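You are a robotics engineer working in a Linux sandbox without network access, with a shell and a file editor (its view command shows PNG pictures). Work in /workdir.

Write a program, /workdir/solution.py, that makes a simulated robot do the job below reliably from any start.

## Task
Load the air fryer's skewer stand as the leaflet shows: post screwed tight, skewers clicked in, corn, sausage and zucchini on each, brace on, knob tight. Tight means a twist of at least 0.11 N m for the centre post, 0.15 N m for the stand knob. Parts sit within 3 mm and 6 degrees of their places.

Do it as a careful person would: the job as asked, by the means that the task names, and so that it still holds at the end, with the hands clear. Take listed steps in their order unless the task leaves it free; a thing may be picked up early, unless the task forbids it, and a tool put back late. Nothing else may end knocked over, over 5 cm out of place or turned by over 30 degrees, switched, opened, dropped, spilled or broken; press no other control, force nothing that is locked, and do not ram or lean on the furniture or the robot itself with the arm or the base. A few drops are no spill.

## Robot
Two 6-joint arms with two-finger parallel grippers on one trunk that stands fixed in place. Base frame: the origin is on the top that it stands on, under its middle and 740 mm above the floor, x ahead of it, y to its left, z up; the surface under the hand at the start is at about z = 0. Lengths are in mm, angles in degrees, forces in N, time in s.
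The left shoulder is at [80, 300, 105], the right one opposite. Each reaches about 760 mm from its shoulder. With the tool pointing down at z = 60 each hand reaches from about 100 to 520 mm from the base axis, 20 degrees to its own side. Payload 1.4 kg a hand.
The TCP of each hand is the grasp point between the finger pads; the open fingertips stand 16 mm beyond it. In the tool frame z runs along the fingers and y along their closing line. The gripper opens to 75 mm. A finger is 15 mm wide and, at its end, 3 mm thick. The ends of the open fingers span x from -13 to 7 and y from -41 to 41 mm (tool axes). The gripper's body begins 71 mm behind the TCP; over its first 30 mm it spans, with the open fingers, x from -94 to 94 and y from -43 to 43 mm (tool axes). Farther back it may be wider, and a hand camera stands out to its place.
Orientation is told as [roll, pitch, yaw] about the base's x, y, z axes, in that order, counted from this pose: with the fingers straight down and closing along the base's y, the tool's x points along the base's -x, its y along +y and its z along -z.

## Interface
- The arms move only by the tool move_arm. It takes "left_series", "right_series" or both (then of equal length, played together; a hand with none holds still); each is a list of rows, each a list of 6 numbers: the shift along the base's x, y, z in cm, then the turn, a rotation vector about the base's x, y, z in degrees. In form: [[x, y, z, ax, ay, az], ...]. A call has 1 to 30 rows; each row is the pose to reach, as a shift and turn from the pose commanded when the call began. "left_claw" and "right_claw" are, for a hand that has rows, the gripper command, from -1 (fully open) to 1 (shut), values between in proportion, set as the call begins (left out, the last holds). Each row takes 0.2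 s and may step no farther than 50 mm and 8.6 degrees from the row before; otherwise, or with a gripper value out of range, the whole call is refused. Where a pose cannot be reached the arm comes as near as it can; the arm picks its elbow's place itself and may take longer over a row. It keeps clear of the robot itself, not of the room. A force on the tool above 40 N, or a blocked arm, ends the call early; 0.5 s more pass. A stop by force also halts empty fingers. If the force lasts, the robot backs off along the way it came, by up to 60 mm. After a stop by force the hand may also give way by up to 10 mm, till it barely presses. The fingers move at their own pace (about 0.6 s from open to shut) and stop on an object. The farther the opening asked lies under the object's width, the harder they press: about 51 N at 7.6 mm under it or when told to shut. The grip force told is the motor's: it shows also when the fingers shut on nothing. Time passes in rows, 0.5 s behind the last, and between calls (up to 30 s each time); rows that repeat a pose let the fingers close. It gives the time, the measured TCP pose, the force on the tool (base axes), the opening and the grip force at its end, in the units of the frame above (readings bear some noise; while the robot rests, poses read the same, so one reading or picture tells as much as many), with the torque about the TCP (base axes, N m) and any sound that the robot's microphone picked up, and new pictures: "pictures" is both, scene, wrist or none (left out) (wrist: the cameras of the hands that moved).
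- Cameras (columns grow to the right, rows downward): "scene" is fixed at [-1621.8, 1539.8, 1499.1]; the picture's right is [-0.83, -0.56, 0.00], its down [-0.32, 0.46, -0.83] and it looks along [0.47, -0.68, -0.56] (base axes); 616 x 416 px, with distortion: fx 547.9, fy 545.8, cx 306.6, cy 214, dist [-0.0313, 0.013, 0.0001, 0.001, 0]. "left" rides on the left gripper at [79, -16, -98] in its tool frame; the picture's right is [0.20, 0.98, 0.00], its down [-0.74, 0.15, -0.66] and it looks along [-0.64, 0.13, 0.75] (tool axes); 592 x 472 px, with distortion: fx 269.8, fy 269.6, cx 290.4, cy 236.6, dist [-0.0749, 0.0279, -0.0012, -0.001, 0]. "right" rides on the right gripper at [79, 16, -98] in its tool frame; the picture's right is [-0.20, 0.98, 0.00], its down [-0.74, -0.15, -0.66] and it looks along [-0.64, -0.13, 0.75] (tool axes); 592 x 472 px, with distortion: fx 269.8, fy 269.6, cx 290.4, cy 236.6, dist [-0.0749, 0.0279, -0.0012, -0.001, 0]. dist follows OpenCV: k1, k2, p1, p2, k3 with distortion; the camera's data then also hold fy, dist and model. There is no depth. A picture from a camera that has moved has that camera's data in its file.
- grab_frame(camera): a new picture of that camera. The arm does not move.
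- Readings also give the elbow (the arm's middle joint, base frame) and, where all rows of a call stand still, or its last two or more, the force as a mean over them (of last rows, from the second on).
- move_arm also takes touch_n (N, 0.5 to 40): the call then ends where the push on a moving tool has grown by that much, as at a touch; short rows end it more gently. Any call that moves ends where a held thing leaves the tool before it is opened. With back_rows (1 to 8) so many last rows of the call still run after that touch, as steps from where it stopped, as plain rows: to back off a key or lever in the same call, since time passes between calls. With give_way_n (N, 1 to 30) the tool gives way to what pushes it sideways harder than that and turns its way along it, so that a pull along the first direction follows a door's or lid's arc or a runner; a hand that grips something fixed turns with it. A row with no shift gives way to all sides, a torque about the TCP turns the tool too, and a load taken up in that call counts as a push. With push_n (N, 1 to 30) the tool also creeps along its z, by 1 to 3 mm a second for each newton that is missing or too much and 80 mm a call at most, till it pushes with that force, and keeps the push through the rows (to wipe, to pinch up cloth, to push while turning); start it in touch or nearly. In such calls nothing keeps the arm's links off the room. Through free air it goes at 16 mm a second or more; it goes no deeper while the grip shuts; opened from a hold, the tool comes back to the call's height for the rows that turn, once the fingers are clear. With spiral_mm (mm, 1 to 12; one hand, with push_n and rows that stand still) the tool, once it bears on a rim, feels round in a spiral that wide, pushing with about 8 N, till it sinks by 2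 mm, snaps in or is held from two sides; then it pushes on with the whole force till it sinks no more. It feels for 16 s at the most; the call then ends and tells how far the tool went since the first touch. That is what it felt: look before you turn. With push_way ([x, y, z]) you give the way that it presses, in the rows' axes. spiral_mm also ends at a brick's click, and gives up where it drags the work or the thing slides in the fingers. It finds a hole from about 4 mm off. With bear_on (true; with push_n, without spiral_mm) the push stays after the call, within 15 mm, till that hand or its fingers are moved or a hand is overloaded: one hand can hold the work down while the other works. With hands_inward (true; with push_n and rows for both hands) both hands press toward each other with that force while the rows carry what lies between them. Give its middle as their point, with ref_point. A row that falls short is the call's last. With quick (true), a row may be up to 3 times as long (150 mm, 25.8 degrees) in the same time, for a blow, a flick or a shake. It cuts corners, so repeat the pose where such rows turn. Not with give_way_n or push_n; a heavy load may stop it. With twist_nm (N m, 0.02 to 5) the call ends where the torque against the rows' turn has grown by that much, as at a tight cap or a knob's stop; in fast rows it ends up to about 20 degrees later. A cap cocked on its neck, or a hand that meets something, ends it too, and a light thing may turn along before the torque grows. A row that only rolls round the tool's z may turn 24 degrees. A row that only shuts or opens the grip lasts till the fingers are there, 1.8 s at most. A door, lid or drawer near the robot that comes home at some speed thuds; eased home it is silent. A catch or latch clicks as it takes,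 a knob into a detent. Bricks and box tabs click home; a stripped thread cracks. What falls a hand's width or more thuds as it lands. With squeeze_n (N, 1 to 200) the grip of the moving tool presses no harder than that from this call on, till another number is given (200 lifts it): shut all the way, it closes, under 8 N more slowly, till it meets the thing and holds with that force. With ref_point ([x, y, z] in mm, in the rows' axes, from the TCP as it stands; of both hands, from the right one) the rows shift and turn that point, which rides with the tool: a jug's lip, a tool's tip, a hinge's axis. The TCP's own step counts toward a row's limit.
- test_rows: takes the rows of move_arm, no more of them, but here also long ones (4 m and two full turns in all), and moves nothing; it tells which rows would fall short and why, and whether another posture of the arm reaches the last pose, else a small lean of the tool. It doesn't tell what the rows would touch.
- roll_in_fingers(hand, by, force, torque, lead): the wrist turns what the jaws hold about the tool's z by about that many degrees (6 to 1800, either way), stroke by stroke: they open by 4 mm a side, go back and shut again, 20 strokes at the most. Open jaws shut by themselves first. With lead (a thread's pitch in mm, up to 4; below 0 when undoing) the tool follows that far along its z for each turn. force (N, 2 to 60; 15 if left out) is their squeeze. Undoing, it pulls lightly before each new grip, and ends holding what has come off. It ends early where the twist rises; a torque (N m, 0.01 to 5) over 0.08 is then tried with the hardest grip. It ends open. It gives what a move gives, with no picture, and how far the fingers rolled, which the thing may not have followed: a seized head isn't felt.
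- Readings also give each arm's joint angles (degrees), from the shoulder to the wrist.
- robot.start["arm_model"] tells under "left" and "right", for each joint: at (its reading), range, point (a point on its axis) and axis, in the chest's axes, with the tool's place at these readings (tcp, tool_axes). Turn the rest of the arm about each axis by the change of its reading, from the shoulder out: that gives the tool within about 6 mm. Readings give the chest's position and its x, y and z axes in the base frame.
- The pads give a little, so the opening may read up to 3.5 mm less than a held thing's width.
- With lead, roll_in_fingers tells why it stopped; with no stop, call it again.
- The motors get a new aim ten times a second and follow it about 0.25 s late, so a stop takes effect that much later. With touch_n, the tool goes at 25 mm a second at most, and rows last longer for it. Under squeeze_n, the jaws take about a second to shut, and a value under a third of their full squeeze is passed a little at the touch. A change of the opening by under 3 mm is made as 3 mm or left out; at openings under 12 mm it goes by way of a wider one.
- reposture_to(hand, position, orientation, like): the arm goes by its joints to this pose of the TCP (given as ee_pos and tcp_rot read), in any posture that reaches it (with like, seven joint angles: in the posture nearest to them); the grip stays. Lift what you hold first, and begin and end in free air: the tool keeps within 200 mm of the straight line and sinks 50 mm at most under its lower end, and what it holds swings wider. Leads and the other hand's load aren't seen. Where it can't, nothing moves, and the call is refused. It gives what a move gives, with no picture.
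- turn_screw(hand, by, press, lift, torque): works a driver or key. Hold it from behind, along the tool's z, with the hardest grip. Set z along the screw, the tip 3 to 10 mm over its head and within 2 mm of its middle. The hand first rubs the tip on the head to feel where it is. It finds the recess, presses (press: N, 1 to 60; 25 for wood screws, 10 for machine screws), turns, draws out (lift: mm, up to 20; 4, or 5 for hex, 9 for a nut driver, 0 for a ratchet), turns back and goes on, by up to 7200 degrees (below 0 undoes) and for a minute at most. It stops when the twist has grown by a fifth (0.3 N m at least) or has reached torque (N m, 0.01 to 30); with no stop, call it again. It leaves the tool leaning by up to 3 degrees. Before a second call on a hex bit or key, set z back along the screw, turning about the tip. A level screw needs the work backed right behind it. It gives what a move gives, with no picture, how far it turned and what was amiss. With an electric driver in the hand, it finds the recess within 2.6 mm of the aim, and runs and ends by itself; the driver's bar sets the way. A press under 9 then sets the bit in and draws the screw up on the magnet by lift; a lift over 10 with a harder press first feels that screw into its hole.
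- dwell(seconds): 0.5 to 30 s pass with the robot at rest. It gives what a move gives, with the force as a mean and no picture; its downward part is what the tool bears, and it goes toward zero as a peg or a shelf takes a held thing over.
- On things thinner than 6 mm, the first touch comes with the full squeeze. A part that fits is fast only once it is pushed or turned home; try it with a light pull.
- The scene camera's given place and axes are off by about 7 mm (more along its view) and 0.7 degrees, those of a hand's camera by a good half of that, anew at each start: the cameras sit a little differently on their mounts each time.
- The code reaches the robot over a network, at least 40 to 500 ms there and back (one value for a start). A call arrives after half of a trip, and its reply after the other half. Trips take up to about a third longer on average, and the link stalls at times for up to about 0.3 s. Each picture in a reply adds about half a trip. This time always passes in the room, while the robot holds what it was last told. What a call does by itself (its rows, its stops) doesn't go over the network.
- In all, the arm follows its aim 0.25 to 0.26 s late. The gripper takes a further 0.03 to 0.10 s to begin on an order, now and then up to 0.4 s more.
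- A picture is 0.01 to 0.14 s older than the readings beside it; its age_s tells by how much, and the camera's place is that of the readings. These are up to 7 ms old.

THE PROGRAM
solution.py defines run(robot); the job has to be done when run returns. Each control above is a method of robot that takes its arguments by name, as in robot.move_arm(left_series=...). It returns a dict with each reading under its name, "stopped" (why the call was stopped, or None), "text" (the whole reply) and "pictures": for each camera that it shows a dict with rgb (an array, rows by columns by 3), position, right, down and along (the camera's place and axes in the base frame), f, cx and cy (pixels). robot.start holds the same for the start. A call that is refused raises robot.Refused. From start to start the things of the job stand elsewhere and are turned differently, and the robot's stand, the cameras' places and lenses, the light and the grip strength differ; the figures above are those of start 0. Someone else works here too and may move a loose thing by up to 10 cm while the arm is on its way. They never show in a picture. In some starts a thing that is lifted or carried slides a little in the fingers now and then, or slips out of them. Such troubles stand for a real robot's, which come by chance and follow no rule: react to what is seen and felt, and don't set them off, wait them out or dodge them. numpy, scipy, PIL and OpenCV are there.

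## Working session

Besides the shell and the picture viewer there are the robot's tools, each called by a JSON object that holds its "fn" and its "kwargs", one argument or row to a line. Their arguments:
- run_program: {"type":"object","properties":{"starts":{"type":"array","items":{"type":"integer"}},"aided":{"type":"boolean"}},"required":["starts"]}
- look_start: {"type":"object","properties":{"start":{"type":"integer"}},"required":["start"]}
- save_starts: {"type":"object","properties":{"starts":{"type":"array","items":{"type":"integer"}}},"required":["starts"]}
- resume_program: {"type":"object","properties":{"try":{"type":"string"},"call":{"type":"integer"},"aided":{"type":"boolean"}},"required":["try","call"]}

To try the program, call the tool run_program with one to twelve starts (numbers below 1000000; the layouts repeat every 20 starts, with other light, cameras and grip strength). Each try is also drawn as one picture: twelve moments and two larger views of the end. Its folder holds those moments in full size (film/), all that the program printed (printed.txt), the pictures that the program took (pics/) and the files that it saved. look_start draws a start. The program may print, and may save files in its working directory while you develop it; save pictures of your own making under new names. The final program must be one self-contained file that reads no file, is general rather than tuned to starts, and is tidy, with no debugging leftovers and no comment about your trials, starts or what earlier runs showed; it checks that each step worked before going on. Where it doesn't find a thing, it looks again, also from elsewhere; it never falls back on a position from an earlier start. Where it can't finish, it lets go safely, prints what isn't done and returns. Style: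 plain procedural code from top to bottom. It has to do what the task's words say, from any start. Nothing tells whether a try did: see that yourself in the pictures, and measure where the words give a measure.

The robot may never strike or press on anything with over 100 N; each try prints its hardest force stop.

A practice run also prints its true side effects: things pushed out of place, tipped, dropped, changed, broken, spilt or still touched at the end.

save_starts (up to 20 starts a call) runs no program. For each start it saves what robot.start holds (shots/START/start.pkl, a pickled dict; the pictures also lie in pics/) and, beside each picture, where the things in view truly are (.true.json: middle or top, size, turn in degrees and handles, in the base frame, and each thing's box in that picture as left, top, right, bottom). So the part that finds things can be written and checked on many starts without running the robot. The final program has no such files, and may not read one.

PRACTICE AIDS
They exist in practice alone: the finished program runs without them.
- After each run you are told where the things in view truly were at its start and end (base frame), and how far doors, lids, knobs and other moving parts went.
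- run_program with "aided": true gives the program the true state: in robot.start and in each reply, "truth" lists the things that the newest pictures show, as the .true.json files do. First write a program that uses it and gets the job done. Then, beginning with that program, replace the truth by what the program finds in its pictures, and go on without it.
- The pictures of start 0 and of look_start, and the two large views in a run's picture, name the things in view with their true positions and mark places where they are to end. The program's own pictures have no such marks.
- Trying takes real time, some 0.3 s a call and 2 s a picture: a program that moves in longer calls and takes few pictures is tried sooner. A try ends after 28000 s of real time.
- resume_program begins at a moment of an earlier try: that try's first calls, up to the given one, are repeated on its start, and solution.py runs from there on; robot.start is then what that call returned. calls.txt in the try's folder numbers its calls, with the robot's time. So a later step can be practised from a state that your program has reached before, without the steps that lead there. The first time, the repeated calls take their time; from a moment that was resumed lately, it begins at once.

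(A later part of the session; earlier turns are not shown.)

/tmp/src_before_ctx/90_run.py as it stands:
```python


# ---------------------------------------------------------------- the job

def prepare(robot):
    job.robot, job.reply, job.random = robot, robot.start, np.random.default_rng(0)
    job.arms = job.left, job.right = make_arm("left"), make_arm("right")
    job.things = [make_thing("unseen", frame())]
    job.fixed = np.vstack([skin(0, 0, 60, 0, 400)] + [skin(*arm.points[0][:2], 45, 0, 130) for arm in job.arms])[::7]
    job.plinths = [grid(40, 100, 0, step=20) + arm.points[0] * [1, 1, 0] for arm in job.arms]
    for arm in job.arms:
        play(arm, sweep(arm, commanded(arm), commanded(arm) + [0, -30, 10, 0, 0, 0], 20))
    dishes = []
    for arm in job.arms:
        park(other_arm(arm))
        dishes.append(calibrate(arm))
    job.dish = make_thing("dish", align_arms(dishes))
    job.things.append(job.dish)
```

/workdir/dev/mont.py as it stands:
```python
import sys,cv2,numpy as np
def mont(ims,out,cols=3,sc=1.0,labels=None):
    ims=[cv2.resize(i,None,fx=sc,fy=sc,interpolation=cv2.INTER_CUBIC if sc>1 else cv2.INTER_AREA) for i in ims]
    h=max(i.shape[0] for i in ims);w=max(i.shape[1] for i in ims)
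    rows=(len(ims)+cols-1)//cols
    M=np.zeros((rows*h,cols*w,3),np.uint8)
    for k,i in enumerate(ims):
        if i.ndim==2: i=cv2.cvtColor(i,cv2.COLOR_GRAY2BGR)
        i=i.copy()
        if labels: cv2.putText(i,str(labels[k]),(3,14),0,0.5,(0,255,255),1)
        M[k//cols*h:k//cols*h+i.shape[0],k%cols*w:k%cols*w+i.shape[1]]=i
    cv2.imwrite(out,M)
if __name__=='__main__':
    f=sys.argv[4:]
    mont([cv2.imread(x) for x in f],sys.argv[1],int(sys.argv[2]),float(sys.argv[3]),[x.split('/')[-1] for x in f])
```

```bash
cd /workdir && cat src/70_mount.py src/90_run.py; cat dev/hook.py; cat dev/f1.py
```

```text
# ---------------------------------------------------------------- seating things

def lower(arm, seat, start, end, pace):
    """Lets the held thing down over its seat; gives the height that it came to."""
    glide(arm, holding_at(arm, seat, start), holding_at(arm, seat, end), pace)
    return offset_from(arm, seat)[2]


def enter(arm, seat):
    """Lowers the held thing into its hole or on to its pin, trying round about if it lands on the rim.

    Gives the seat, shifted to where the thing went in.
    """
    entry, drift = PARTS[arm.held.kind].entry, np.zeros(3)
    for attempt in range(8):
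        beside = shifted(seat, -drift if attempt < 2 else 2.8 * ring(6)[attempt - 2])
        aim(arm, beside)
        settle(arm, holding_at(arm, beside, entry + 2))
        height = lower(arm, beside, entry + 2, entry - 9, 0.7)
        if entry - 3.5 < height < entry - 1:
            height = lower(arm, beside, entry - 9, entry - 12, 0.25)
        log("enter", offset_from(arm, seat), state(arm))
        if height < entry - 3.2 and holds(arm):
            return beside
        drift = ((tool_pose(arm) - holding_at(arm, beside, 0))[:3, 3] * [0.7, 0.7, 0]).clip(-2, 2)
        lower(arm, beside, entry - 9, entry + 6, 2)
    raise Setback(f"the {arm.held.kind} did not go in")


def click(arm, seat):
    """Presses the skewer straight down, harder and harder, until it snaps in."""
    for force in (6, 11, 16, 20, 24, 28, 32):
        resting = posture_for(arm, holding_at(arm, seat, offset_from(arm, seat)[2]))
        pressing = resting + deflection(arm, resting, -force * UP, (job.dish.pose @ seat)[:3, 3])
        moved = play(arm, wiggled(np.linspace(commanded(arm), pressing, 5)[1:], 2.3, 2.0) + [pressing])
        log("push", force, offset_from(arm, seat), state(arm))
        if "snap" in job.heard or not moved:
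            break
    play(arm, list(np.linspace(commanded(arm), resting, 4)[1:]) + fading(resting, 4))
    expect("snap" in job.heard, "the skewer did not click in")


def twist(arm):
    """The torque against a clockwise turn; the joints' friction adds up to 0.16 N m to it."""
    return job.reply[arm.side + "_ft_torque"][2]


def swing(arm, seat, start, end, height, pace):
    """Postures that turn the hand about the seat's axis from one heading to another."""
    headings = np.linspace(start, end, 2 + int(abs(end - start) / pace))[1:]
    return [posture_for(arm, holding_at(arm, seat, height, heading)) for heading in headings]


def tighten(arm, seat, height, last):
    """Turns on in small steps; true once the twist stays well above what is asked."""
    heading, twists = offset_from(arm, seat)[5], [0.0]
    for heading in np.arange(heading - 3, max(heading - 40, last), -2.0):
        play(arm, swing(arm, seat, heading, heading, height - 6, 2))
        twists.append(twist(arm) - TIGHT[arm.held.kind])
        log("more", round(twist(arm), 2), offset_from(arm, seat), state(arm))
        if min(twists[-2:]) > 0.25 or min(twists[-5:]) > 0.18:
            return True
    return False


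def screw(arm, seat):
    """Turns the held thing clockwise, stroke by stroke, until it is tight right at the start of a stroke."""
    park(other_arm(arm))
    free = rate_seat(arm, arm.held.kind, seat, arm.grip) > 0
    first = 10.0 * np.argmin([*free[1:10], False])
    last = max(-10.0 * np.argmin([*free[:-15:-1], False]), first - 160)
    expect(first - last > 30, f"there is no room to turn the {arm.held.kind}")
    heading, turned, top = 0.0, 0.0, offset_from(arm, seat)[2]
    log("strokes", first, last)
    while turned < 9 * 360:
        height = max(top - turned / 360, 0)
        met = not play(arm, swing(arm, seat, heading, last, height - 6, 6), twist_nm=0.12) or twist(arm) > 0.24
        log("turn", met, round(turned), round(twist(arm), 2), offset_from(arm, seat), state(arm))
        tight = met and tighten(arm, seat, height, last)
        turned, heading = turned + max(heading - offset_from(arm, seat)[5], 10), offset_from(arm, seat)[5]
        if tight or heading < last + 30:
            play(arm, swing(arm, seat, heading, heading, height, 6))
            if tight and heading > first - 45:
                return True
            set_opening(arm, PARTS[arm.held.kind].width + 10)
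            back = swing(arm, seat, heading, first, height, 7)
            play(arm, back + fading(back[-1], 4))
            set_opening(arm, 0)
            expect(holds(arm), f"the {arm.held.kind} is not between the fingers")
            heading = first
    return False


def fasten(arm, seat):
    """Brings the entered thing home in the way that it needs, and lets go of it."""
    thing = arm.held
    if thing.kind == "skewer":
        click(arm, seat)
    elif thing.kind not in TIGHT:
        lower(arm, seat, PARTS[thing.kind].entry - 9, 6, 3)
        lower(arm, seat, 6, -5, 1.0)
        log("down", offset_from(arm, seat), state(arm))
    try:
        job.fastened = thing.kind not in TIGHT or screw(arm, seat)
    finally:
        let_go(arm)
        job.things.remove(thing)


def inspect(view, kind, seat):
    """Notes what a picture shows in the seat; true if a thing of that kind is down in it and was fastened."""
    expect(measure_stand(view) > 0.4, "the stand is not where it was")
    job.things = [thing for thing in job.things if thing not in known(kind) or not in_seat(thing, seat)]
    thing = locate_in_seat(view, kind, seat, job.things)
    share = fit([view], [thing], [1, 1, 2, 0.5, 0.5, 1], others=job.things)
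    height = step_between(job.dish.pose @ seat, thing.pose)[2]
    note("inspect", view, [thing], share, thing.score, height)
    if share + thing.score > 0.6:
        job.things.append(thing)
        if job.fastened if kind in FASTENED else height < 7:
            thing.mounted, thing.pose = True, job.dish.pose @ seat
    return thing.mounted


def mount(kind, seat):
    """Takes a thing of that kind, or goes on with the one in hand, and fixes it in its seat."""
    job.heard, job.fastened, entered = "", False, False
    arm = next((arm for arm in job.arms if arm.held), None)
    if arm is None:
        arm = take_hold(kind, seat)
        entered = kind in FASTENED and in_seat(arm.held, seat)
        if not entered:
            lift(arm, seat)
    if entered:
        fasten(arm, stepped(seat, [0, 0, 0, 0, 0, offset_from(arm, seat)[5]]))
    else:
        fasten(arm, enter(arm, line_up(arm, seat)))
    expect(inspect(take_view(arm), kind, seat), f"the {kind} is not home")


# ---------------------------------------------------------------- the job

ATTEMPTS = 7


def wake(robot):
    job.robot, job.reply, job.heard, job.random = robot, robot.start, "", np.random.default_rng(0)
    job.arms = job.left, job.right = make_arm("left"), make_arm("right")
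    job.things = [make_thing("unseen", frame())]
    job.fixed = np.vstack([skin(0, 0, 60, 0, 400)] + [skin(*arm.points[0][:2], 45, 0, 130) for arm in job.arms])[::7]
    job.plinths = [grid(40, 100, 0, step=20) + arm.points[0] * [1, 1, 0] for arm in job.arms]
    for arm in job.arms:
        play(arm, sweep(arm, commanded(arm), commanded(arm) + [0, -30, 10, 0, 0, 0], 20))


def prepare():
    """Calibrates both arms on the dish and finds all things on the table."""
    job.things, dishes = [make_thing("unseen", frame())], []
    for arm in job.arms:
        park(other_arm(arm))
        dishes.append(calibrate(arm))
    job.dish = make_thing("dish", align_arms(dishes))
    job.things.append(job.dish)
    views, dishes = survey(), []
    for arm in job.arms:
        park(other_arm(arm))
        dishes.append(refine_calibration(arm))
    job.dish.pose = align_arms(dishes)
    for view in views:
        place_view(view)
    forget_loose()
    read_table(views)


def recover(kind, seat, attempt):
    """Draws the hands out of the work and looks afresh; tells whether the seat turns out to be filled."""
    call("dwell", seconds=2)
    for arm in job.arms:
        if arm.held and not holds(arm):
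            let_go(arm)
        rise(arm, 140 - tool_pose(arm)[2, 3] + (35 if arm.held else 0))
        if arm.held and attempt % 3 == 0:
            put_back(arm)
        arm.sway = 5.0
    for arm in job.arms:
        park(arm)
    free = job.right if job.left.held else job.left
    if other_arm(free).held:
        find_stand(free)
        return False
    forget_loose()
    job.things.append(make_thing("unseen", frame()))
    find_stand(free)
    watch(free, make_thing(kind, job.dish.pose @ seat), UP)
    filled = inspect(take_view(free), kind, seat)
    survey(min(25 * (attempt - 1), 75))
    return filled


def carry_out(kind, seat):
    """Mounts one thing, looking afresh and trying again after each setback."""
    for attempt in range(ATTEMPTS):
        try:
            if not (attempt and recover(kind, seat, attempt)):
                mount(kind, seat)
            return
        except Setback as setback:
            print(f"{kind}: {setback}")
    raise Setback(f"the {kind} could not be mounted")


def stand_back():
    """Sets down whatever is held and takes both hands clear."""
    for arm in job.arms:
        with suppress(Setback):
            if arm.held:
                put_back(arm) if holds(arm) else let_go(arm)
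            rise(arm, 140 - tool_pose(arm)[2, 3])
            park(arm)


def run(robot):
    steps = [("post", np.zeros(3))] + [(kind, spoke) for kind in ("skewer", *FOODS) for spoke in SPOKES]
    steps += [("brace", np.zeros(3)), ("knob", np.zeros(3))]
    try:
        wake(robot)
        prepare()
        while steps:
            kind, place = steps[0]
            carry_out(kind, frame(place + PARTS[kind].seat * UP))
            steps.pop(0)
        print("The skewer stand is loaded.")
    except Setback as setback:
        print(f"Stopped: {setback}. Not mounted: {', '.join(kind for kind, _ in steps)}.")
    stand_back()


# ================================================================ DEV
import pickle, time
np.set_printoptions(linewidth=200, suppress=True, precision=2)
LOGF = open("log.txt", "w")
VIEWS = []
VIEWF = open("stream.pkl", "wb")
import resource
def mem(): return resource.getrusage(resource.RUSAGE_SELF).ru_maxrss // 1024
def log(*a):
    LOGF.write(f"[{job.reply['clock']:.0f} c{NC[0]}] " + " ".join(map(str, a)) + "\n"); LOGF.flush()
NC = [0]
TAG = [""]
_call = call
def call(control, **k):
    r = _call(control, **k); NC[0] += 1
    extra = {a: b for a, b in r.items() if a not in job.robot.start and "mean force" not in a and "joints allow" not in a and "stops so far" not in a}
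    lines = [l for l in r["text"].split("\n") if l.split(":")[0] not in r]
    if r["stopped"] or extra or lines: log("  !!", control, r["stopped"], extra, lines)
    return r
_allowed = allowed
def allowed(arm, postures):
    real = job.robot; said = []
    class R:
        Refused = real.Refused
        def test_rows(s, **k):
            try: r = real.test_rows(**k)
            except real.Refused as e: said.append(str(e)); raise
            said.append(r["text"]); return r
    job.robot = R(); NC[0] += 1
    try: r = _allowed(arm, postures)
    finally: job.robot = real
    if not r: log("  not allowed", len(postures), postures[0], postures[-1], said[0][:260])
    return r
def take_view(arm):
    r = job.robot.grab_frame(camera=arm.side); NC[0] += 1
    v = make_view(arm, r["pictures"][arm.side], read_angles(arm), opening(arm))
    v.truth = r.get("truth"); job.truth = v.truth
    v.rec = dict(side=arm.side, pic=v.lens, angles=v.angles, width=v.width, truth=v.truth, tag=TAG[0], call=NC[0], offset=arm.offset.copy(), base=arm.base.copy(), mount=arm.mount.copy(),
                 things=[(t.kind, t.pose.copy(), t.mounted, t is arm.held) for t in job.things])
    pickle.dump(v.rec, VIEWF); VIEWF.flush(); VIEWS.append(dict(truth=v.truth))
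    return v
def dump():
    pickle.dump(dict(start={k: v for k, v in job.robot.start.items()},  cal={a.side: (a.offset, a.mount, a.base) for a in job.arms}), open("views.pkl", "wb"))
KIND = {"drip dish": "dish", "centre post": "post", "skewer": "skewer", "corn wheel": "corn", "sausage piece": "sausage", "zucchini round": "zucchini", "three-armed brace": "brace", "stand knob": "knob"}
def from_truth(lists):
    out = []
    for T in lists:
        for t in T or []:
            k = KIND.get(t["name"]) or ("leaflet" if "leaflet" in t["name"] else None)
            if k is None or k == "dish": continue
            c = np.array(t["centre"], float); c[2] -= t["size"][2] / 2
            p = frame(c, turn([0, 0, t["yaw"] + 90]))
            if k == "leaflet": p = stepped(p, [-96, 0, 0, 0, 0, 0])
            out = [o for o in out if not (o.kind == k and np.linalg.norm(o.pose[:3, 3] - p[:3, 3]) < 15)] + [make_thing(k, p)]
    return out
def truth_things():
    L = [job.robot.start["truth"]] + [v["truth"] for v in VIEWS]
    d = [t for T in L for t in T if t["name"] == "drip dish"][0]
    C = frame([0, 0, 0], turn([0, 0, (heading_of(job.dish.pose) - d["yaw"] - 90 + 60) % 120 - 60]))
    C[:2, 3] = job.dish.pose[:2, 3] - (C[:3, :3] @ d["centre"])[:2]
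    job.C = C
    out = from_truth(L)
    for t in out:
        if t.kind == "brace": t.pose = stepped(t.pose, [-13, 0, 0, 0, 0, 0])
    for name in ("vegetable board", "skewer board"):
        t = [t for T in L for t in T if t["name"] == name][0]
        out.append(make_thing(name, frame([*t["centre"][:2], 0], turn([0, 0, t["yaw"] + 90]))))
    for t in out: t.pose = C @ t.pose
    return out
def checkpoint(name):
    st = {k: v for k, v in vars(job).items() if k not in ("robot",)}
    pickle.dump((st, job.robot.start, NC[0]), open(f"ck_{name}.pkl", "wb")); log("CHECKPOINT", name, "call", NC[0])
def restore(robot, path):
    global NUMBERS
    st, start, NC[0] = pickle.load(open(path, "rb"))
    vars(job).update(st); job.reply = dict(job.reply, **robot.start); NUMBERS = counter(100000 + 1000 * NC[0])
    class R:
        def __getattr__(s, k): return start if k == "start" else getattr(robot, k)
    job.robot = R()
def snap(view, things, name, sc=3):
    im = (255 * (view.lens["rgb"][:, :, ::-1] / 255.) ** .7).astype("uint8"); im = cv2.resize(im, None, fx=sc, fy=sc, interpolation=cv2.INTER_CUBIC)
    U = (project(view, outline(view, things, [t for t in job.things if t not in things])[:, :3]) + .5) * sc - .5
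    for u in U: cv2.circle(im, tuple(np.round(u * 16).astype(int)), 12, (0, 0, 255), -1, cv2.LINE_AA, 4)
    c = project(view, cloud_of(things).mean(0)) * sc; w = 900 if len(things) > 1 or things[0].kind in ("dish", "brace") else 600
    x, y = int(np.clip(c[0] - w / 2, 0, im.shape[1] - w)), int(np.clip(c[1] - w / 2, 0, im.shape[0] - w))
    cv2.imwrite(f"s{view.rec['call']:04d}_{name.replace(' ', '_')}.jpg", cv2.resize(im[y:y + w, x:x + w], (600, 600), interpolation=cv2.INTER_AREA))
def true_of(thing):
    T = [t for t in job.truth or [] if KIND.get(t["name"]) == thing.kind]
    if not T or not hasattr(job, "C"): return ""
    c = carry(inverse(job.C), cloud_of([thing]).mean(0)); t = min(T, key=lambda t: np.linalg.norm(t["centre"] - c))
    return f"| true {carry(job.C, t['centre']).round()} z {t['foot_top_z'][0]} tilt {t['tilt']} yaw {t['yaw']}"
def set_C():
    D = [t for v in VIEWS for t in v["truth"] or [] if t["name"] == "drip dish"]
    if D:
        d = D[-1]; C = frame([0, 0, 0], turn([0, 0, (heading_of(job.dish.pose) - d["yaw"] - 90 + 60) % 120 - 60]))
        C[:2, 3] = job.dish.pose[:2, 3] - (C[:3, :3] @ d["centre"])[:2]; job.C = C
def note(name, views, things, *a):
    if name == "survey":
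        set_C(); job.truth = [t for v in views for t in v.truth or []]
        for t in things:
            if not t.mounted: log("  SURVEY", t.kind, round(float(t.score), 2), t.pose[:3, 3], f"lean {lean(t.pose):.0f}", true_of(t))
        return
    log(name, things[0].kind, *[round(float(x), 2) for x in a], things[0].pose[:3, 3], f"lean {lean(things[0].pose):.1f} h {heading_of(things[0].pose):.1f}", true_of(things[0]))
    for v in views if isinstance(views, list) else [views]: snap(v, things, name)
def state(arm, ref=None):
    r = job.reply; s = arm.side; t = tool_pose(arm)
    out = f"dq {commanded(arm) - read_angles(arm)} F {r[s + '_wrist_force']} T {r[s + '_ft_torque']} w {r[s + '_gripper_width']} g {r[s + '_gripper_force']}"
    if ref is not None and arm.grip is not None: out = f"part {step_between(ref, t @ arm.grip)} " + out
    return out
def jtorque(arm):
    q = read_angles(arm); ch = links(arm, q); tcp = forward(arm, q)[:3, 3]
    F = np.array(job.reply[arm.side + "_wrist_force"]); T = np.array(job.reply[arm.side + "_ft_torque"])
    return np.array([-(l[:3, :3] @ ax) @ (cross(tcp - carry(l, o), F) / 1000 + T) for l, ax, o in zip(ch, arm.axes, arm.points)])

T0 = time.time()
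_mount, _recover, _run, _print = mount, recover, run, print
def print(*a): _print(f"[{job.reply['clock']:.0f} c{NC[0]}]", *a); log("PRINT", *a)
def mount(kind, seat):
    checkpoint(f"{NC[0]:04d}_mount_{kind}"); log("real", round(time.time() - T0), "mem", mem()); _mount(kind, seat)
def recover(kind, seat, attempt):
    job.pending = (kind, seat, attempt); checkpoint(f"{NC[0]:04d}_recover_{kind}"); return _recover(kind, seat, attempt)
def run(robot):
    try: _run(robot)
    except Exception:
        import traceback; log(traceback.format_exc()); _print("EXC", traceback.format_exc()[-400:])
    finally: dump(); log("real", round(time.time() - T0))
```

```bash
cd /workdir && ls runs | tail -12; cat dev/L; cat dev/lib.py; cat dev/g1.py; cat dev/g2.py; ls runs/025_start119 | head -30; grep -n "brace" runs/025_start119/log.txt | cut -c1-260 | head -70
```

```text
024_start105
024_start108
024_start110
024_start112
025_start113
025_start114
025_start115
025_start116
025_start117
025_start118
025_start119
025_start122
#!/bin/bash
# L rundir from to : condensed log
awk -v a=${2:-0} -v b=${3:-99999} '{c=$2; gsub(/[c\]]/,"",c); if (c+0>=a && c+0<=b) print}' /workdir/runs/$1/log.txt | grep -v -E "found|not allowed|CHECK|stand dish|SURVEY|turn False|more |real " | sed -E 's/dq \[[^]]*\] //; s/T \[[^]]*\]//; s/  +/ /g' | cut -c1-${4:-150}
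import sys,pickle,glob,json,time,os
sys.path.insert(0,'/workdir/dev')
from mont import mont
exec(compile(''.join(open(f).read() for f in sorted(glob.glob('/workdir/src/*.py'))),'SRC','exec'))
np.set_printoptions(linewidth=200,suppress=True,precision=2)
def draw(view,things,others=(),sc=2,crop=None,gamma=.7,col=(0,0,255)):
    im=(255*(view.lens['rgb'][:,:,::-1]/255.)**gamma).astype('uint8');im=cv2.resize(im,None,fx=sc,fy=sc,interpolation=cv2.INTER_CUBIC)
    e=outline(view,things,others) if things else np.zeros((0,7))
    U=(project(view,e[:,:3])+.5)*sc-.5
    for u in U: cv2.circle(im,tuple(np.round(u*16).astype(int)),12,col,-1,cv2.LINE_AA,4)
    if crop:
        c=(U.min(0)+U.max(0))/2 if len(U) else np.array([300,200])*sc
        x=int(np.clip(c[0]-crop[0]/2,0,im.shape[1]-crop[0]));y=int(np.clip(c[1]-crop[1]/2,0,im.shape[0]-crop[1]))
        im=im[y:y+crop[1],x:x+crop[0]]
    return im
def load_views(d):
    D=pickle.load(open(d+'/views.pkl','rb'))
    if 'views' not in D:
        D['views']=[];f=open(d+'/stream.pkl','rb')
        while f.peek(1): D['views'].append(pickle.load(f))
    return D
def load(run):
    D=load_views(f'/workdir/runs/{run}');job.robot=Record(start=D['start']);job.reply=D['start'];job.random=np.random.default_rng(0)
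    job.arms=job.left,job.right=make_arm('left'),make_arm('right');V=[]
    for a in job.arms: a.mount0=a.mount.copy();a.offset,a.mount,a.base=(tuple(D['cal'][a.side])+(frame(),))[:3]
    for r in D['views']:
        v=make_view(getattr(job,r['side']),r['pic'],r['angles'],r['width']);v.rec=r;v.tag=r['tag'];V.append(v)
    return V
def truth_dish(V):
    t=[t for v in V for t in v.rec['truth'] or [] if t['name']=='drip dish'][0]
    return frame([*t['centre'][:2],0],turn([0,0,t['yaw']+90]))
def note(*a): pass
def log(*a): print(*a)
def scene(v):
    """restore job.things as at view v"""
    job.things=[]
    for k,p,m,h in v.rec['things']:
        t=make_thing(k,p.copy());t.mounted=m;job.things.append(t)
        if k=='dish': job.dish=t
        if h: v.arm.held=t
KIND = {"drip dish": "dish", "centre post": "post", "skewer": "skewer", "corn wheel": "corn", "sausage piece": "sausage", "zucchini round": "zucchini", "three-armed brace": "brace", "stand knob": "knob","vegetable board":"vegetable board","skewer board":"skewer board","skewer stand leaflet":"leaflet"}
RUNS={int(d.split('start')[1]):os.path.basename(d) for d in glob.glob('/workdir/runs/01[67]_start*')}
def truths(V):
    """true things (kind, centre in my frame, tilt, yaw)"""
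    L=[]
    for T in [job.robot.start['truth']]+[v.rec['truth'] for v in V]:
        for t in T or []:
            if t['name'] in KIND and not any(o['name']==t['name'] and np.linalg.norm(np.array(o['centre'])-t['centre'])<15 for o in L): L.append(t)
    d=[t for t in L if t['name']=='drip dish'][0]
    dish=[p for k,p,m,h in V[-1].rec['things'] if k=='dish'][0]
    C=frame([0,0,0],turn([0,0,(heading_of(dish)-d['yaw']-90+60)%120-60]));C[:2,3]=dish[:2,3]-(C[:3,:3]@d['centre'])[:2]
    job.dish=make_thing('dish',dish);job.things=[job.dish]
    return [Record(kind=KIND[t['name']],centre=carry(C,t['centre']),tilt=t['tilt'],yaw=t['yaw']+90+heading_of(C),low=t['foot_top_z'][0]) for t in L]
def pecks(arm, seat, step=1.5):
    entry = PARTS[arm.held.kind].entry; out = []
    for y in (-2, -1, 0, 1, 2):
        row = ""
        for x in (-2, -1, 0, 1, 2):
            s = shifted(seat, [x * step, y * step, 0])
            settle(arm, holding_at(arm, s, entry + 4), 0.6)
            o0 = offset_from(arm, seat)
            h = lower(arm, s, entry + 4, entry - 8, 0.8)
            log("peck", arm.held.kind, x * step, y * step, o0[:3], offset_from(arm, seat)[:3], state(arm))
            row += f"{h - entry:6.1f}"
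            lower(arm, s, entry - 8, entry + 6, 2)
        out.append(row)
    _print(arm.held.kind); _print("\n".join(out))
    measure_hold(arm); log("after", offset_from(arm, seat))
def _run(robot):
    restore(robot, "/workdir/runs/021_start106/ck_0123_mount_post.pkl")
    for kind, place in (("skewer", SPOKES[1]), ("corn", SPOKES[1]), ("post", np.zeros(3))):
        seat = frame(place + PARTS[kind].seat * UP); job.heard = ""
        arm = take_hold(kind, seat); lift(arm, seat); seat = line_up(arm, seat)
        pecks(arm, seat)
        if kind == "post": break
        settle(arm, holding_at(arm, seat, PARTS[kind].entry + 6), 0.6)
        log("enter", enter(arm, seat), fasten(arm, seat)); thing = arm.held; let_go(arm); job.things.remove(thing)
        inspect(take_view(arm), kind, seat); note_mounted(kind, seat)
def tr(arm):
    v = take_view(arm); T = {t["name"]: t for t in v.truth}
    return f"knob {T.get('stand knob', {}).get('yaw')} dish {T.get('drip dish', {}).get('yaw')} post {T.get('centre post', {}).get('yaw')}"
def _run(robot):
    restore(robot, "/workdir/runs/021_start111/ck_0615_mount_knob.pkl"); NC[0] = 734
    arm = job.left; arm.command = read_pose(arm); job.right.command = read_pose(job.right)
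    V = [v for v in pickle.load(open("/workdir/runs/021_start111/views.pkl", "rb"))["views"] if v["call"] < 734][-1]
    job.dish.pose = [p for k, p, m, h in V["things"] if k == "dish"][0]; del V
    arm.held = known("knob")[0]; seat = frame(102 * UP)
    arm.grip = inverse(tool_pose(arm)) @ job.dish.pose @ seat
    log("start", tr(arm))
    for h in np.arange(-3, -50, -2.0):
        play(arm, swing(arm, seat, h, h, -6, 2)); tw = twist(arm); s = state(arm)
        log("more", h, round(tw, 2), round(offset_from(arm, seat)[5], 1), tr(arm), s)
    for limit in (0.2, 0.3):
        h = offset_from(arm, seat)[5]
        play(arm, swing(arm, seat, h, h, 0, 6)); log("relaxed", twist(arm), tr(arm))
        set_opening(arm, 40); back = swing(arm, seat, h, 20, 0, 7); play(arm, back + fading(back[-1], 4)); set_opening(arm, 0)
        log("regrip", twist(arm), tr(arm), state(arm))
        ok = play(arm, swing(arm, seat, 20, -9, -6, 1), twist_nm=limit)
        log("limit", limit, ok, twist(arm), offset_from(arm, seat), tr(arm), job.reply["text"][-300:])
calls.txt
ck_0123_mount_post.pkl
ck_0219_mount_skewer.pkl
ck_0253_mount_skewer.pkl
ck_0291_mount_skewer.pkl
ck_0330_mount_corn.pkl
ck_0365_mount_corn.pkl
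ck_0400_mount_corn.pkl
ck_0437_mount_sausage.pkl
ck_0472_mount_sausage.pkl
ck_0508_mount_sausage.pkl
ck_0541_mount_zucchini.pkl
ck_0576_mount_zucchini.pkl
ck_0611_mount_zucchini.pkl
ck_0645_mount_brace.pkl
ck_0742_recover_brace.pkl
ck_0805_mount_brace.pkl
ck_0809_recover_brace.pkl
ck_0878_mount_brace.pkl
ck_0878_recover_brace.pkl
ck_0948_mount_brace.pkl
ck_0948_recover_brace.pkl
ck_1029_mount_brace.pkl
ck_1033_recover_brace.pkl
ck_1113_mount_brace.pkl
ck_1117_recover_brace.pkl
ck_1194_mount_brace.pkl
film
film.png
log.txt
13:[189 c91] found brace 0.15 [ 239.66 -153.68    4.35] 3
14:[189 c91] found brace 0.62 [346.56 389.36   2.78] 5
43:[189 c91]   SURVEY brace 0.62 [346.78 389.78  -3.2 ] lean 5 | true [362. 384.   6.] z 0.0 tilt 0 yaw -92.0
65:[256 c123] found brace 0.15 [ 241.06 -152.86    5.87] 11
66:[256 c123] found brace 0.16 [ 427.06 -155.13   12.27] 18
67:[256 c123] found brace 0.62 [346.94 388.8    2.7 ] 4
96:[256 c123]   SURVEY brace 0.62 [347.15 389.13  -3.29] lean 4 | true [363. 384.   6.] z 0.0 tilt 0 yaw -92.0
365:[1644 c645] CHECKPOINT 0645_mount_brace call 645
367:[1659 c651] plan left brace 5.5 tilt 20 of 42
368:[1659 c652] seen brace 0.69 0.65 [342.6  388.46   6.37] lean 1.4 h -1.3 | true [363. 384.   6.] z 0.0 tilt 0 yaw -92.0
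369:[1666 c655] plan left brace 11.5 tilt 20 of 91
370:[1666 c656] seen brace 0.62 0.58 [345.05 388.57   5.15] lean 1.9 h -1.5 | true [363. 384.   6.] z 0.0 tilt 0 yaw -92.0
374:[1691 c668] held brace 0.35 [311.66 -11.85 135.2 ] lean 4.3 h 2.4 | true [330. -16. 137.] z 129.0 tilt 2 yaw -97.0
375:[1691 c668] slid brace [-4.88  1.31  1.96  2.36  3.17 -0.11]
379:[1704 c673] held brace 0.45 [316.94 -12.62 119.06] lean 5.4 h 3.6 | true [335. -18. 121.] z 111.0 tilt 4 yaw -96.0
380:[1704 c673] slid brace [-0.41  0.65  0.52  3.75  3.51  0.22]
384:[1712 c677] held brace 0.44 [318.88 -13.41 119.86] lean 0.8 h 4.0 | true [336. -18. 123.] z 106.0 tilt 9 yaw -96.0
385:[1712 c677] slid brace [-0.04  0.1   0.34  0.33 -0.95  0.46]
390:[1734 c685] held brace 0.46 [319.3  -13.51 119.72] lean 0.5 h 4.5 | true [337. -19. 123.] z 106.0 tilt 9 yaw -96.0
391:[1734 c685] slid brace [-0.27  0.25  0.2   0.47  0.11  0.52]
396:[1763 c695] held brace 0.45 [320.35 -14.8  118.84] lean 1.8 h 3.5 | true [338. -20. 122.] z 108.0 tilt 6 yaw -96.0
397:[1763 c695] slid brace [ 0.35  0.09 -0.18  1.1   0.74 -0.35]
402:[1792 c705] held brace 0.49 [322.02 -14.85 118.15] lean 5.3 h 2.9 | true [340. -21. 119.] z 107.0 tilt 5 yaw -95.0
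403:[1792 c705] slid brace [-1.77  0.89  1.51  2.93  4.59 -1.14]
407:[1804 c710] held brace 0.51 [322.25 -14.28 118.6 ] lean 0.4 h 3.2 | true [340. -20. 121.] z 110.0 tilt 5 yaw -95.0
408:[1804 c710] slid brace [-0.18 -0.12  0.11  0.05  0.25 -0.15]
412:[1816 c715] held brace 0.51 [322.28  -9.43 117.49] lean 0.8 h 3.7 | true [339. -15. 121.] z 110.0 tilt 4 yaw -94.0
413:[1816 c715] slid brace [ 1.64 -0.16 -0.85  0.16 -0.19 -0.01]
418:[1845 c725] held brace 0.51 [319.96  -9.13 117.23] lean 0.7 h 3.3 | true [338. -13. 120.] z 110.0 tilt 4 yaw -94.0
419:[1845 c725] slid brace [ 0.33 -0.18 -0.15 -0.14 -0.17 -0.29]
423:[1858 c730] held brace 0.48 [315.83 -12.13 117.62] lean 0.5 h 3.2 | true [335. -15. 120.] z 110.0 tilt 4 yaw -94.0
424:[1858 c730] slid brace [-0.08  0.07  0.13  0.02  0.08 -0.02]
428:[1893 c742] inspect brace 0.34 0.16 15.72 [316.37 -13.6  106.6 ] lean 0.2 h 3.5 | true [330. -16. 110.] z 104.0 tilt 0 yaw -95.0
429:[1893 c742] PRINT brace: the brace is not home
430:[1893 c742] CHECKPOINT 0742_recover_brace call 742
431:[1921 c754] inspect brace 0.48 0.14 15.43 [317.29 -13.44 106.67] lean 0.4 h 2.8 | true [330. -16. 110.] z 104.0 tilt 0 yaw -95.0
435:[2023 c805]   SURVEY brace 0.14 [317.29 -13.44 106.67] lean 0 | true [331. -16. 110.] z 104.0 tilt 0 yaw -95.0
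439:[2023 c805] CHECKPOINT 0805_mount_brace call 805
441:[2034 c808] plan left brace 11.7 tilt 20 of 73
442:[2034 c809] seen brace 0.32 0.12 [318.79 -14.07 114.08] lean 0.6 h 4.7 | true [331. -16. 110.] z 104.0 tilt 0 yaw -95.0
443:[2034 c809] PRINT brace: the brace is not where it was
444:[2034 c809] CHECKPOINT 0809_recover_brace call 809
445:[2060 c819] inspect brace 0.45 0.13 16.0 [317.3  -12.7  107.11] lean 0.4 h 3.0 | true [331. -16. 110.] z 104.0 tilt 0 yaw -95.0
446:[2171 c878] found brace 0.06 [ 72.28 579.66   9.24] 11
447:[2171 c878] found brace 0.06 [ 72.28 579.66   9.24] 11
448:[2171 c878] found brace 0.05 [  49.39 -390.83   -0.17] 9
455:[2171 c878] CHECKPOINT 0878_mount_brace call 878
457:[2171 c878] PRINT brace: no brace is to be seen
458:[2171 c878] CHECKPOINT 0878_recover_brace call 878
459:[2200 c887] inspect brace 0.43 0.13 14.93 [317.55 -14.69 106.16] lean 0.3 h 2.8 | true [332. -15. 110.] z 104.0 tilt 0 yaw -95.0
460:[2302 c948] found brace 0.08 [  41.26 -213.08    0.73] 8
461:[2302 c948] found brace 0.07 [  90.71 -390.78   -1.88] 5
462:[2302 c948] found brace 0.06 [240.86 -25.34   4.68] 13
463:[2302 c948] found brace 0.12 [277.65 -84.14   3.97] 16
470:[2302 c948] CHECKPOINT 0948_mount_brace call 948
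472:[2302 c948] PRINT brace: no brace is to be seen
473:[2302 c948] CHECKPOINT 0948_recover_brace call 948
474:[2338 c957] inspect brace 0.46 0.15 16.17 [316.84 -13.08 107.04] lean 0.3 h 2.7 | true [331. -16. 110.] z 104.0 tilt 0 yaw -95.0
479:[2469 c1029]   SURVEY brace 0.15 [316.84 -13.08 107.04] lean 0 | true [331. -16. 110.] z 104.0 tilt 0 yaw -95.0
483:[2469 c1029] CHECKPOINT 1029_mount_brace call 1029
485:[2484 c1032] plan left brace 11.7 tilt 20 of 73
486:[2484 c1033] seen brace 0.3 0.11 [320.05 -14.32 113.86] lean 0.4 h 4.7 | true [331. -16. 110.] z 104.0 tilt 0 yaw -95.0
487:[2484 c1033] PRINT brace: the brace is not where it was
488:[2484 c1033] CHECKPOINT 1033_recover_brace call 1033
489:[2507 c1043] inspect brace 0.47 0.13 16.03 [316.95 -12.66 107.42] lean 0.3 h 3.2 | true [331. -16. 110.] z 104.0 tilt 0 yaw -95.0
493:[2634 c1113]   SURVEY brace 0.13 [316.95 -12.66 107.42] lean 0 | true [331. -16. 110.] z 104.0 tilt 0 yaw -95.0
497:[2634 c1113] CHECKPOINT 1113_mount_brace call 1113
499:[2648 c1116] plan left brace 11.7 tilt 20 of 72
500:[2648 c1117] seen brace 0.32 0.11 [317.89 -14.44 115.02] lean 0.3 h 5.1 | true [331. -16. 110.] z 104.0 tilt 0 yaw -95.0
501:[2648 c1117] PRINT brace: the brace is not where it was
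```

```bash
cd /workdir && dev/L 025_start119 645 745 230; ls runs/025_start119 | grep -E "s0(6[5-9]|7[0-5])"; cat dev/mont.py
```

```text
[1644 c645] inspect zucchini 0.55 0.52 -2.08 [294.12 -60.1 65.12] lean 0.3 h 3.1 | true [293. -61. 75.] z 66.0 tilt 0 yaw -155.0
[1659 c651] plan left brace 5.5 tilt 20 of 42
[1659 c652] seen brace 0.69 0.65 [342.6 388.46 6.37] lean 1.4 h -1.3 | true [363. 384. 6.] z 0.0 tilt 0 yaw -92.0
[1666 c655] plan left brace 11.5 tilt 20 of 91
[1666 c656] seen brace 0.62 0.58 [345.05 388.57 5.15] lean 1.9 h -1.5 | true [363. 384. 6.] z 0.0 tilt 0 yaw -92.0
[1679 c661] gripped F [-0.4, -0.5, -0.3] w 25.1 g 55.0
[1691 c668] held brace 0.35 [311.66 -11.85 135.2 ] lean 4.3 h 2.4 | true [330. -16. 137.] z 129.0 tilt 2 yaw -97.0
[1691 c668] slid brace [-4.88 1.31 1.96 2.36 3.17 -0.11]
[1691 c668] offset [-5.89 2.44 45.03 1.96 3.56 -0.97] change [ 0.76 1.05 16.72 -0.44 -4.08 -0.83]
[1704 c673] held brace 0.45 [316.94 -12.62 119.06] lean 5.4 h 3.6 | true [335. -18. 121.] z 111.0 tilt 4 yaw -96.0
[1704 c673] slid brace [-0.41 0.65 0.52 3.75 3.51 0.22]
[1704 c673] offset [-1.84 0.99 28.73 3.9 3.26 0.16] change [-0.59 0.63 0. 1.68 -4.77 -0.54]
[1712 c677] held brace 0.44 [318.88 -13.41 119.86] lean 0.8 h 4.0 | true [336. -18. 123.] z 106.0 tilt 9 yaw -96.0
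[1712 c677] slid brace [-0.04 0.1 0.34 0.33 -0.95 0.46]
[1712 c677] offset [-0.24 0.33 29.31 0.22 -0.93 0.49] change [-0.38 0.06 0.56 0.8 0.71 0.09]
[1732 c682] enter [ 0.6 -0.05 28.71 -0.92 -1.01 0.25] F [-1.0, -0.4, 7.7] w 25.1 g 55.0
[1734 c685] held brace 0.46 [319.3 -13.51 119.72] lean 0.5 h 4.5 | true [337. -19. 123.] z 106.0 tilt 9 yaw -96.0
[1734 c685] slid brace [-0.27 0.25 0.2 0.47 0.11 0.52]
[1734 c685] offset [ 0.55 -0.02 29.58 0.18 -0.05 0.89] change [ 0.71 -0.16 0.29 0.58 -0.01 0.7 ]
[1761 c692] enter [ 0.91 -1.46 28.45 -0.89 -0.73 0.04] F [-0.4, 0.7, 11.1] w 25.1 g 55.0
[1763 c695] held brace 0.45 [320.35 -14.8 118.84] lean 1.8 h 3.5 | true [338. -20. 122.] z 108.0 tilt 6 yaw -96.0
[1763 c695] slid brace [ 0.35 0.09 -0.18 1.1 0.74 -0.35]
[1763 c695] offset [-0.91 -1.06 28.88 1.26 0.74 -0.11] change [ 0.07 1.59 -0.23 0.6 -1.28 -0.37]
[1790 c702] enter [ 4.92 -2.11 26.03 -0.86 -1.19 0.13] F [-1.7, 0.9, 11.4] w 25.1 g 54.9
[1792 c705] held brace 0.49 [322.02 -14.85 118.15] lean 5.3 h 2.9 | true [340. -21. 119.] z 107.0 tilt 5 yaw -95.0
[1792 c705] slid brace [-1.77 0.89 1.51 2.93 4.59 -1.14]
[1792 c705] offset [ 1.8 -4.56 27.9 2.45 4.32 -0.66] change [ 3.95 2.92 -3.8 -0.22 -5. -0.23]
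[1804 c710] held brace 0.51 [322.25 -14.28 118.6 ] lean 0.4 h 3.2 | true [340. -20. 121.] z 110.0 tilt 5 yaw -95.0
[1804 c710] slid brace [-0.18 -0.12 0.11 0.05 0.25 -0.15]
[1804 c710] offset [ 2.26 -4.52 27.98 -0.42 0.06 -0.39] change [ 2.71 2.56 -3.43 -0.55 0.14 -0.1 ]
[1816 c715] held brace 0.51 [322.28 -9.43 117.49] lean 0.8 h 3.7 | true [339. -15. 121.] z 110.0 tilt 4 yaw -94.0
[1816 c715] slid brace [ 1.64 -0.16 -0.85 0.16 -0.19 -0.01]
[1816 c715] offset [ 2.06 1.01 27.32 0.37 -0.3 0.15] change [ 0.12 -1.85 -2.01 0.47 0.09 -0.15]
[1843 c722] enter [ 0.21 3.89 26.47 -0.68 -0.78 0.13] F [-2.1, 3.5, 7.2] w 25.1 g 54.3
[1845 c725] held brace 0.51 [319.96 -9.13 117.23] lean 0.7 h 3.3 | true [338. -13. 120.] z 110.0 tilt 4 yaw -94.0
[1845 c725] slid brace [ 0.33 -0.18 -0.15 -0.14 -0.17 -0.29]
[1845 c725] offset [ 3.96 2.86 27.05 0.42 -0.07 -0.06] change [ 0.75 -4.43 -2.55 0.3 -0.15 -0.28]
[1858 c730] held brace 0.48 [315.83 -12.13 117.62] lean 0.5 h 3.2 | true [335. -15. 120.] z 110.0 tilt 4 yaw -94.0
[1858 c730] slid brace [-0.08 0.07 0.13 0.02 0.08 -0.02]
[1858 c730] offset [ 0.56 0.81 27.17 0.14 -0. 0.1 ] change [-0.92 -1.06 -1.5 0.16 -0.06 0.01]
[1884 c737] enter [-2.69 3.56 20.34 0.13 -0.21 0.16] F [0.4, -1.1, 1.3] w 25.1 g 54.8
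[1889 c739] down [-0.62 0.53 17.42 -0.56 -1.78 -0.4 ] F [-4.1, 2.9, 8.0] w 25.1 g 55.7
[1893 c742] inspect brace 0.34 0.16 15.72 [316.37 -13.6 106.6 ] lean 0.2 h 3.5 | true [330. -16. 110.] z 104.0 tilt 0 yaw -95.0
[1893 c742] PRINT brace: the brace is not home
s0652_seen.jpg
s0656_seen.jpg
s0667_held.jpg
s0667_own_stand.jpg
s0668_held.jpg
s0668_side_stand.jpg
s0672_held.jpg
s0672_own_stand.jpg
s0673_held.jpg
s0673_side_stand.jpg
s0676_held.jpg
s0676_own_stand.jpg
s0677_held.jpg
s0677_side_stand.jpg
s0684_held.jpg
s0684_own_stand.jpg
s0685_held.jpg
s0685_side_stand.jpg
s0694_held.jpg
s0694_own_stand.jpg
s0695_held.jpg
s0695_side_stand.jpg
s0704_held.jpg
s0704_own_stand.jpg
s0705_held.jpg
s0705_side_stand.jpg
s0709_held.jpg
s0709_own_stand.jpg
s0710_held.jpg
s0710_side_stand.jpg
s0714_held.jpg
s0714_own_stand.jpg
s0715_held.jpg
s0715_side_stand.jpg
s0724_held.jpg
s0724_own_stand.jpg
s0725_held.jpg
s0725_side_stand.jpg
s0729_held.jpg
s0729_own_stand.jpg
s0730_held.jpg
s0730_side_stand.jpg
s0742_inspect.jpg
s0754_inspect.jpg
import sys,cv2,numpy as np
def mont(ims,out,cols=3,sc=1.0,labels=None):
    ims=[cv2.resize(i,None,fx=sc,fy=sc,interpolation=cv2.INTER_CUBIC if sc>1 else cv2.INTER_AREA) for i in ims]
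    h=max(i.shape[0] for i in ims);w=max(i.shape[1] for i in ims)
    rows=(len(ims)+cols-1)//cols
    M=np.zeros((rows*h,cols*w,3),np.uint8)
    for k,i in enumerate(ims):
        if i.ndim==2: i=cv2.cvtColor(i,cv2.COLOR_GRAY2BGR)
        i=i.copy()
        if labels: cv2.putText(i,str(labels[k]),(3,14),0,0.5,(0,255,255),1)
        M[k//cols*h:k//cols*h+i.shape[0],k%cols*w:k%cols*w+i.shape[1]]=i
    cv2.imwrite(out,M)
if __name__=='__main__':
    f=sys.argv[4:]
    mont([cv2.imread(x) for x in f],sys.argv[1],int(sys.argv[2]),float(sys.argv[3]),[x.split('/')[-1] for x in f])
```

```bash
cd /workdir/runs/025_start119 && python3 ../../dev/mont.py /workdir/pics/m.png 3 0.9 s0656_seen.jpg s0667_held.jpg s0668_held.jpg s0676_held.jpg s0677_held.jpg s0742_inspect.jpg
```

```text
(no output)
```

View /workdir/pics/m.png

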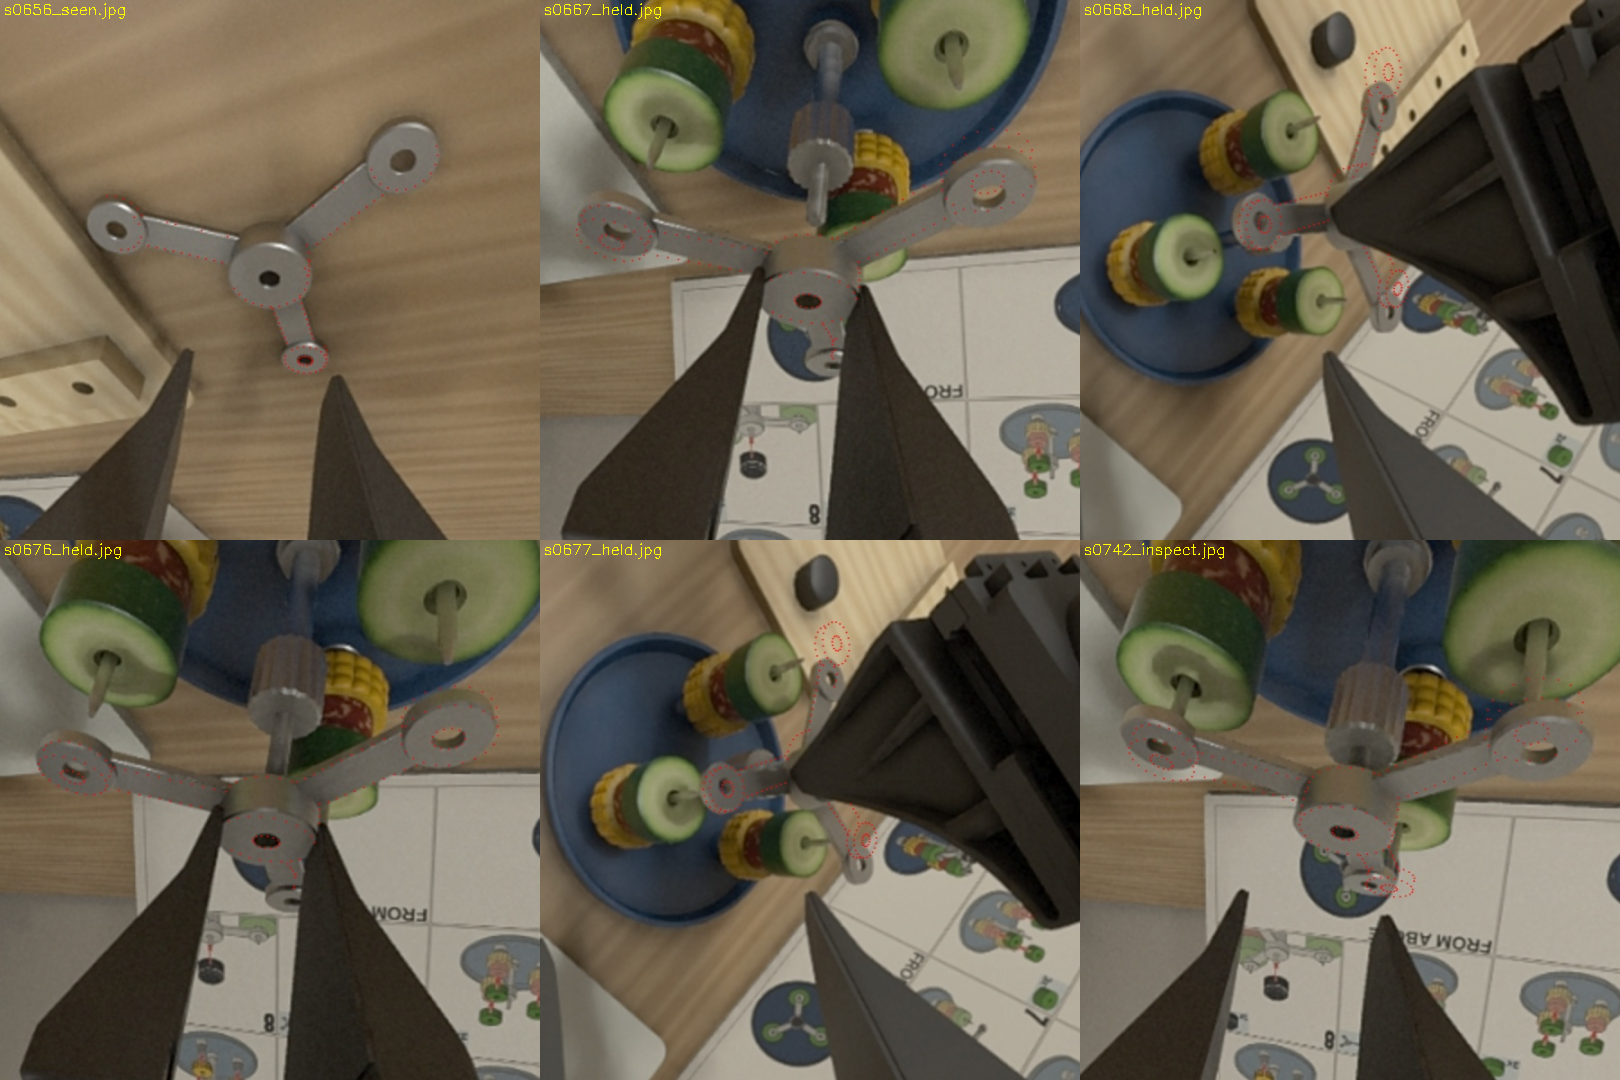

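```bash
cd /workdir && for d in runs/0{19,20,21,22,23,24,25}_start*; do n=$(grep -c "gripped" $d/log.txt); s=$(grep -E "left the tool|slipped|did not come up" $d/log.txt | cut -c1-140 | head -3 | tr '\n' '|'); echo "$d grips $n $s"; done; echo; for d in runs/0{21,23,24,25}_start*; do echo -n "$d: "; grep "slid" $d/log.txt | sed -E 's/\[/ /g; s/\]/ /g' | awk '{m=sqrt($5*$5+$6*$6+$7*$7); a=sqrt($8*$8+$9*$9); if (m>4.5||a>5) printf "%s(%s %.0fmm %.0fdeg) ", $4,$2,m,a}'; echo; done
```

```text
runs/019_start106 grips 0 
runs/019_start109 grips 0 
runs/019_start113 grips 0 
runs/020_start106 grips 5 
runs/020_start109 grips 5 
runs/020_start113 grips 5 
runs/021_start100 grips 0 
runs/021_start101 grips 0 
runs/021_start102 grips 0 
runs/021_start103 grips 0 
runs/021_start104 grips 4 
runs/021_start105 grips 0 
runs/021_start106 grips 1 
runs/021_start107 grips 4 
runs/021_start108 grips 0 
runs/021_start109 grips 15 
runs/021_start110 grips 0 
runs/021_start111 grips 15 
runs/022_start106 grips 3 
runs/023_start111 grips 0 
runs/024_start100 grips 15 
runs/024_start101 grips 15 
runs/024_start102 grips 4 
runs/024_start103 grips 15 
runs/024_start105 grips 13 
runs/024_start108 grips 15 
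runs/024_start110 grips 15 
runs/024_start112 grips 15 
runs/025_start113 grips 15 [993 c411]   !! move_arm stopped in row 12 (right hand): the held thing left the tool; the commanded pose is now the measured one {'stopped |
runs/025_start114 grips 15 
runs/025_start115 grips 17 
runs/025_start116 grips 15 
runs/025_start117 grips 16 [1023 c375]   !! move_arm stopped in row 9 (right hand): the held thing left the tool; the commanded pose is now the measured one {'stopped |[1023 c375] PRINT corn: the corn did not come up|
runs/025_start118 grips 2 
runs/025_start119 grips 14 
runs/025_start122 grips 15 

runs/021_start100: 
runs/021_start101: 
runs/021_start102: 
runs/021_start103: 
runs/021_start104: 
runs/021_start105: 
runs/021_start106: 
runs/021_start107: 
runs/021_start108: 
runs/021_start109: 
runs/021_start110: 
runs/021_start111: 
runs/023_start111: 
runs/024_start100: 
runs/024_start101: 
runs/024_start102: 
runs/024_start103: 
runs/024_start105: 
runs/024_start108: 
runs/024_start110: 
runs/024_start112: 
runs/025_start113: 
runs/025_start114: skewer(c284 9mm 0deg) skewer(c289 7mm 0deg) sausage(c541 5mm 0deg) 
runs/025_start115: 
runs/025_start116: 
runs/025_start117: 
runs/025_start118: 
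runs/025_start119: brace(c668 5mm 4deg) brace(c673 1mm 5deg) brace(c705 2mm 5deg) 
runs/025_start122: skewer(c273 3mm 6deg) skewer(c278 2mm 11deg) skewer(c283 1mm 5deg) zucchini(c630 5mm 0deg) 
```

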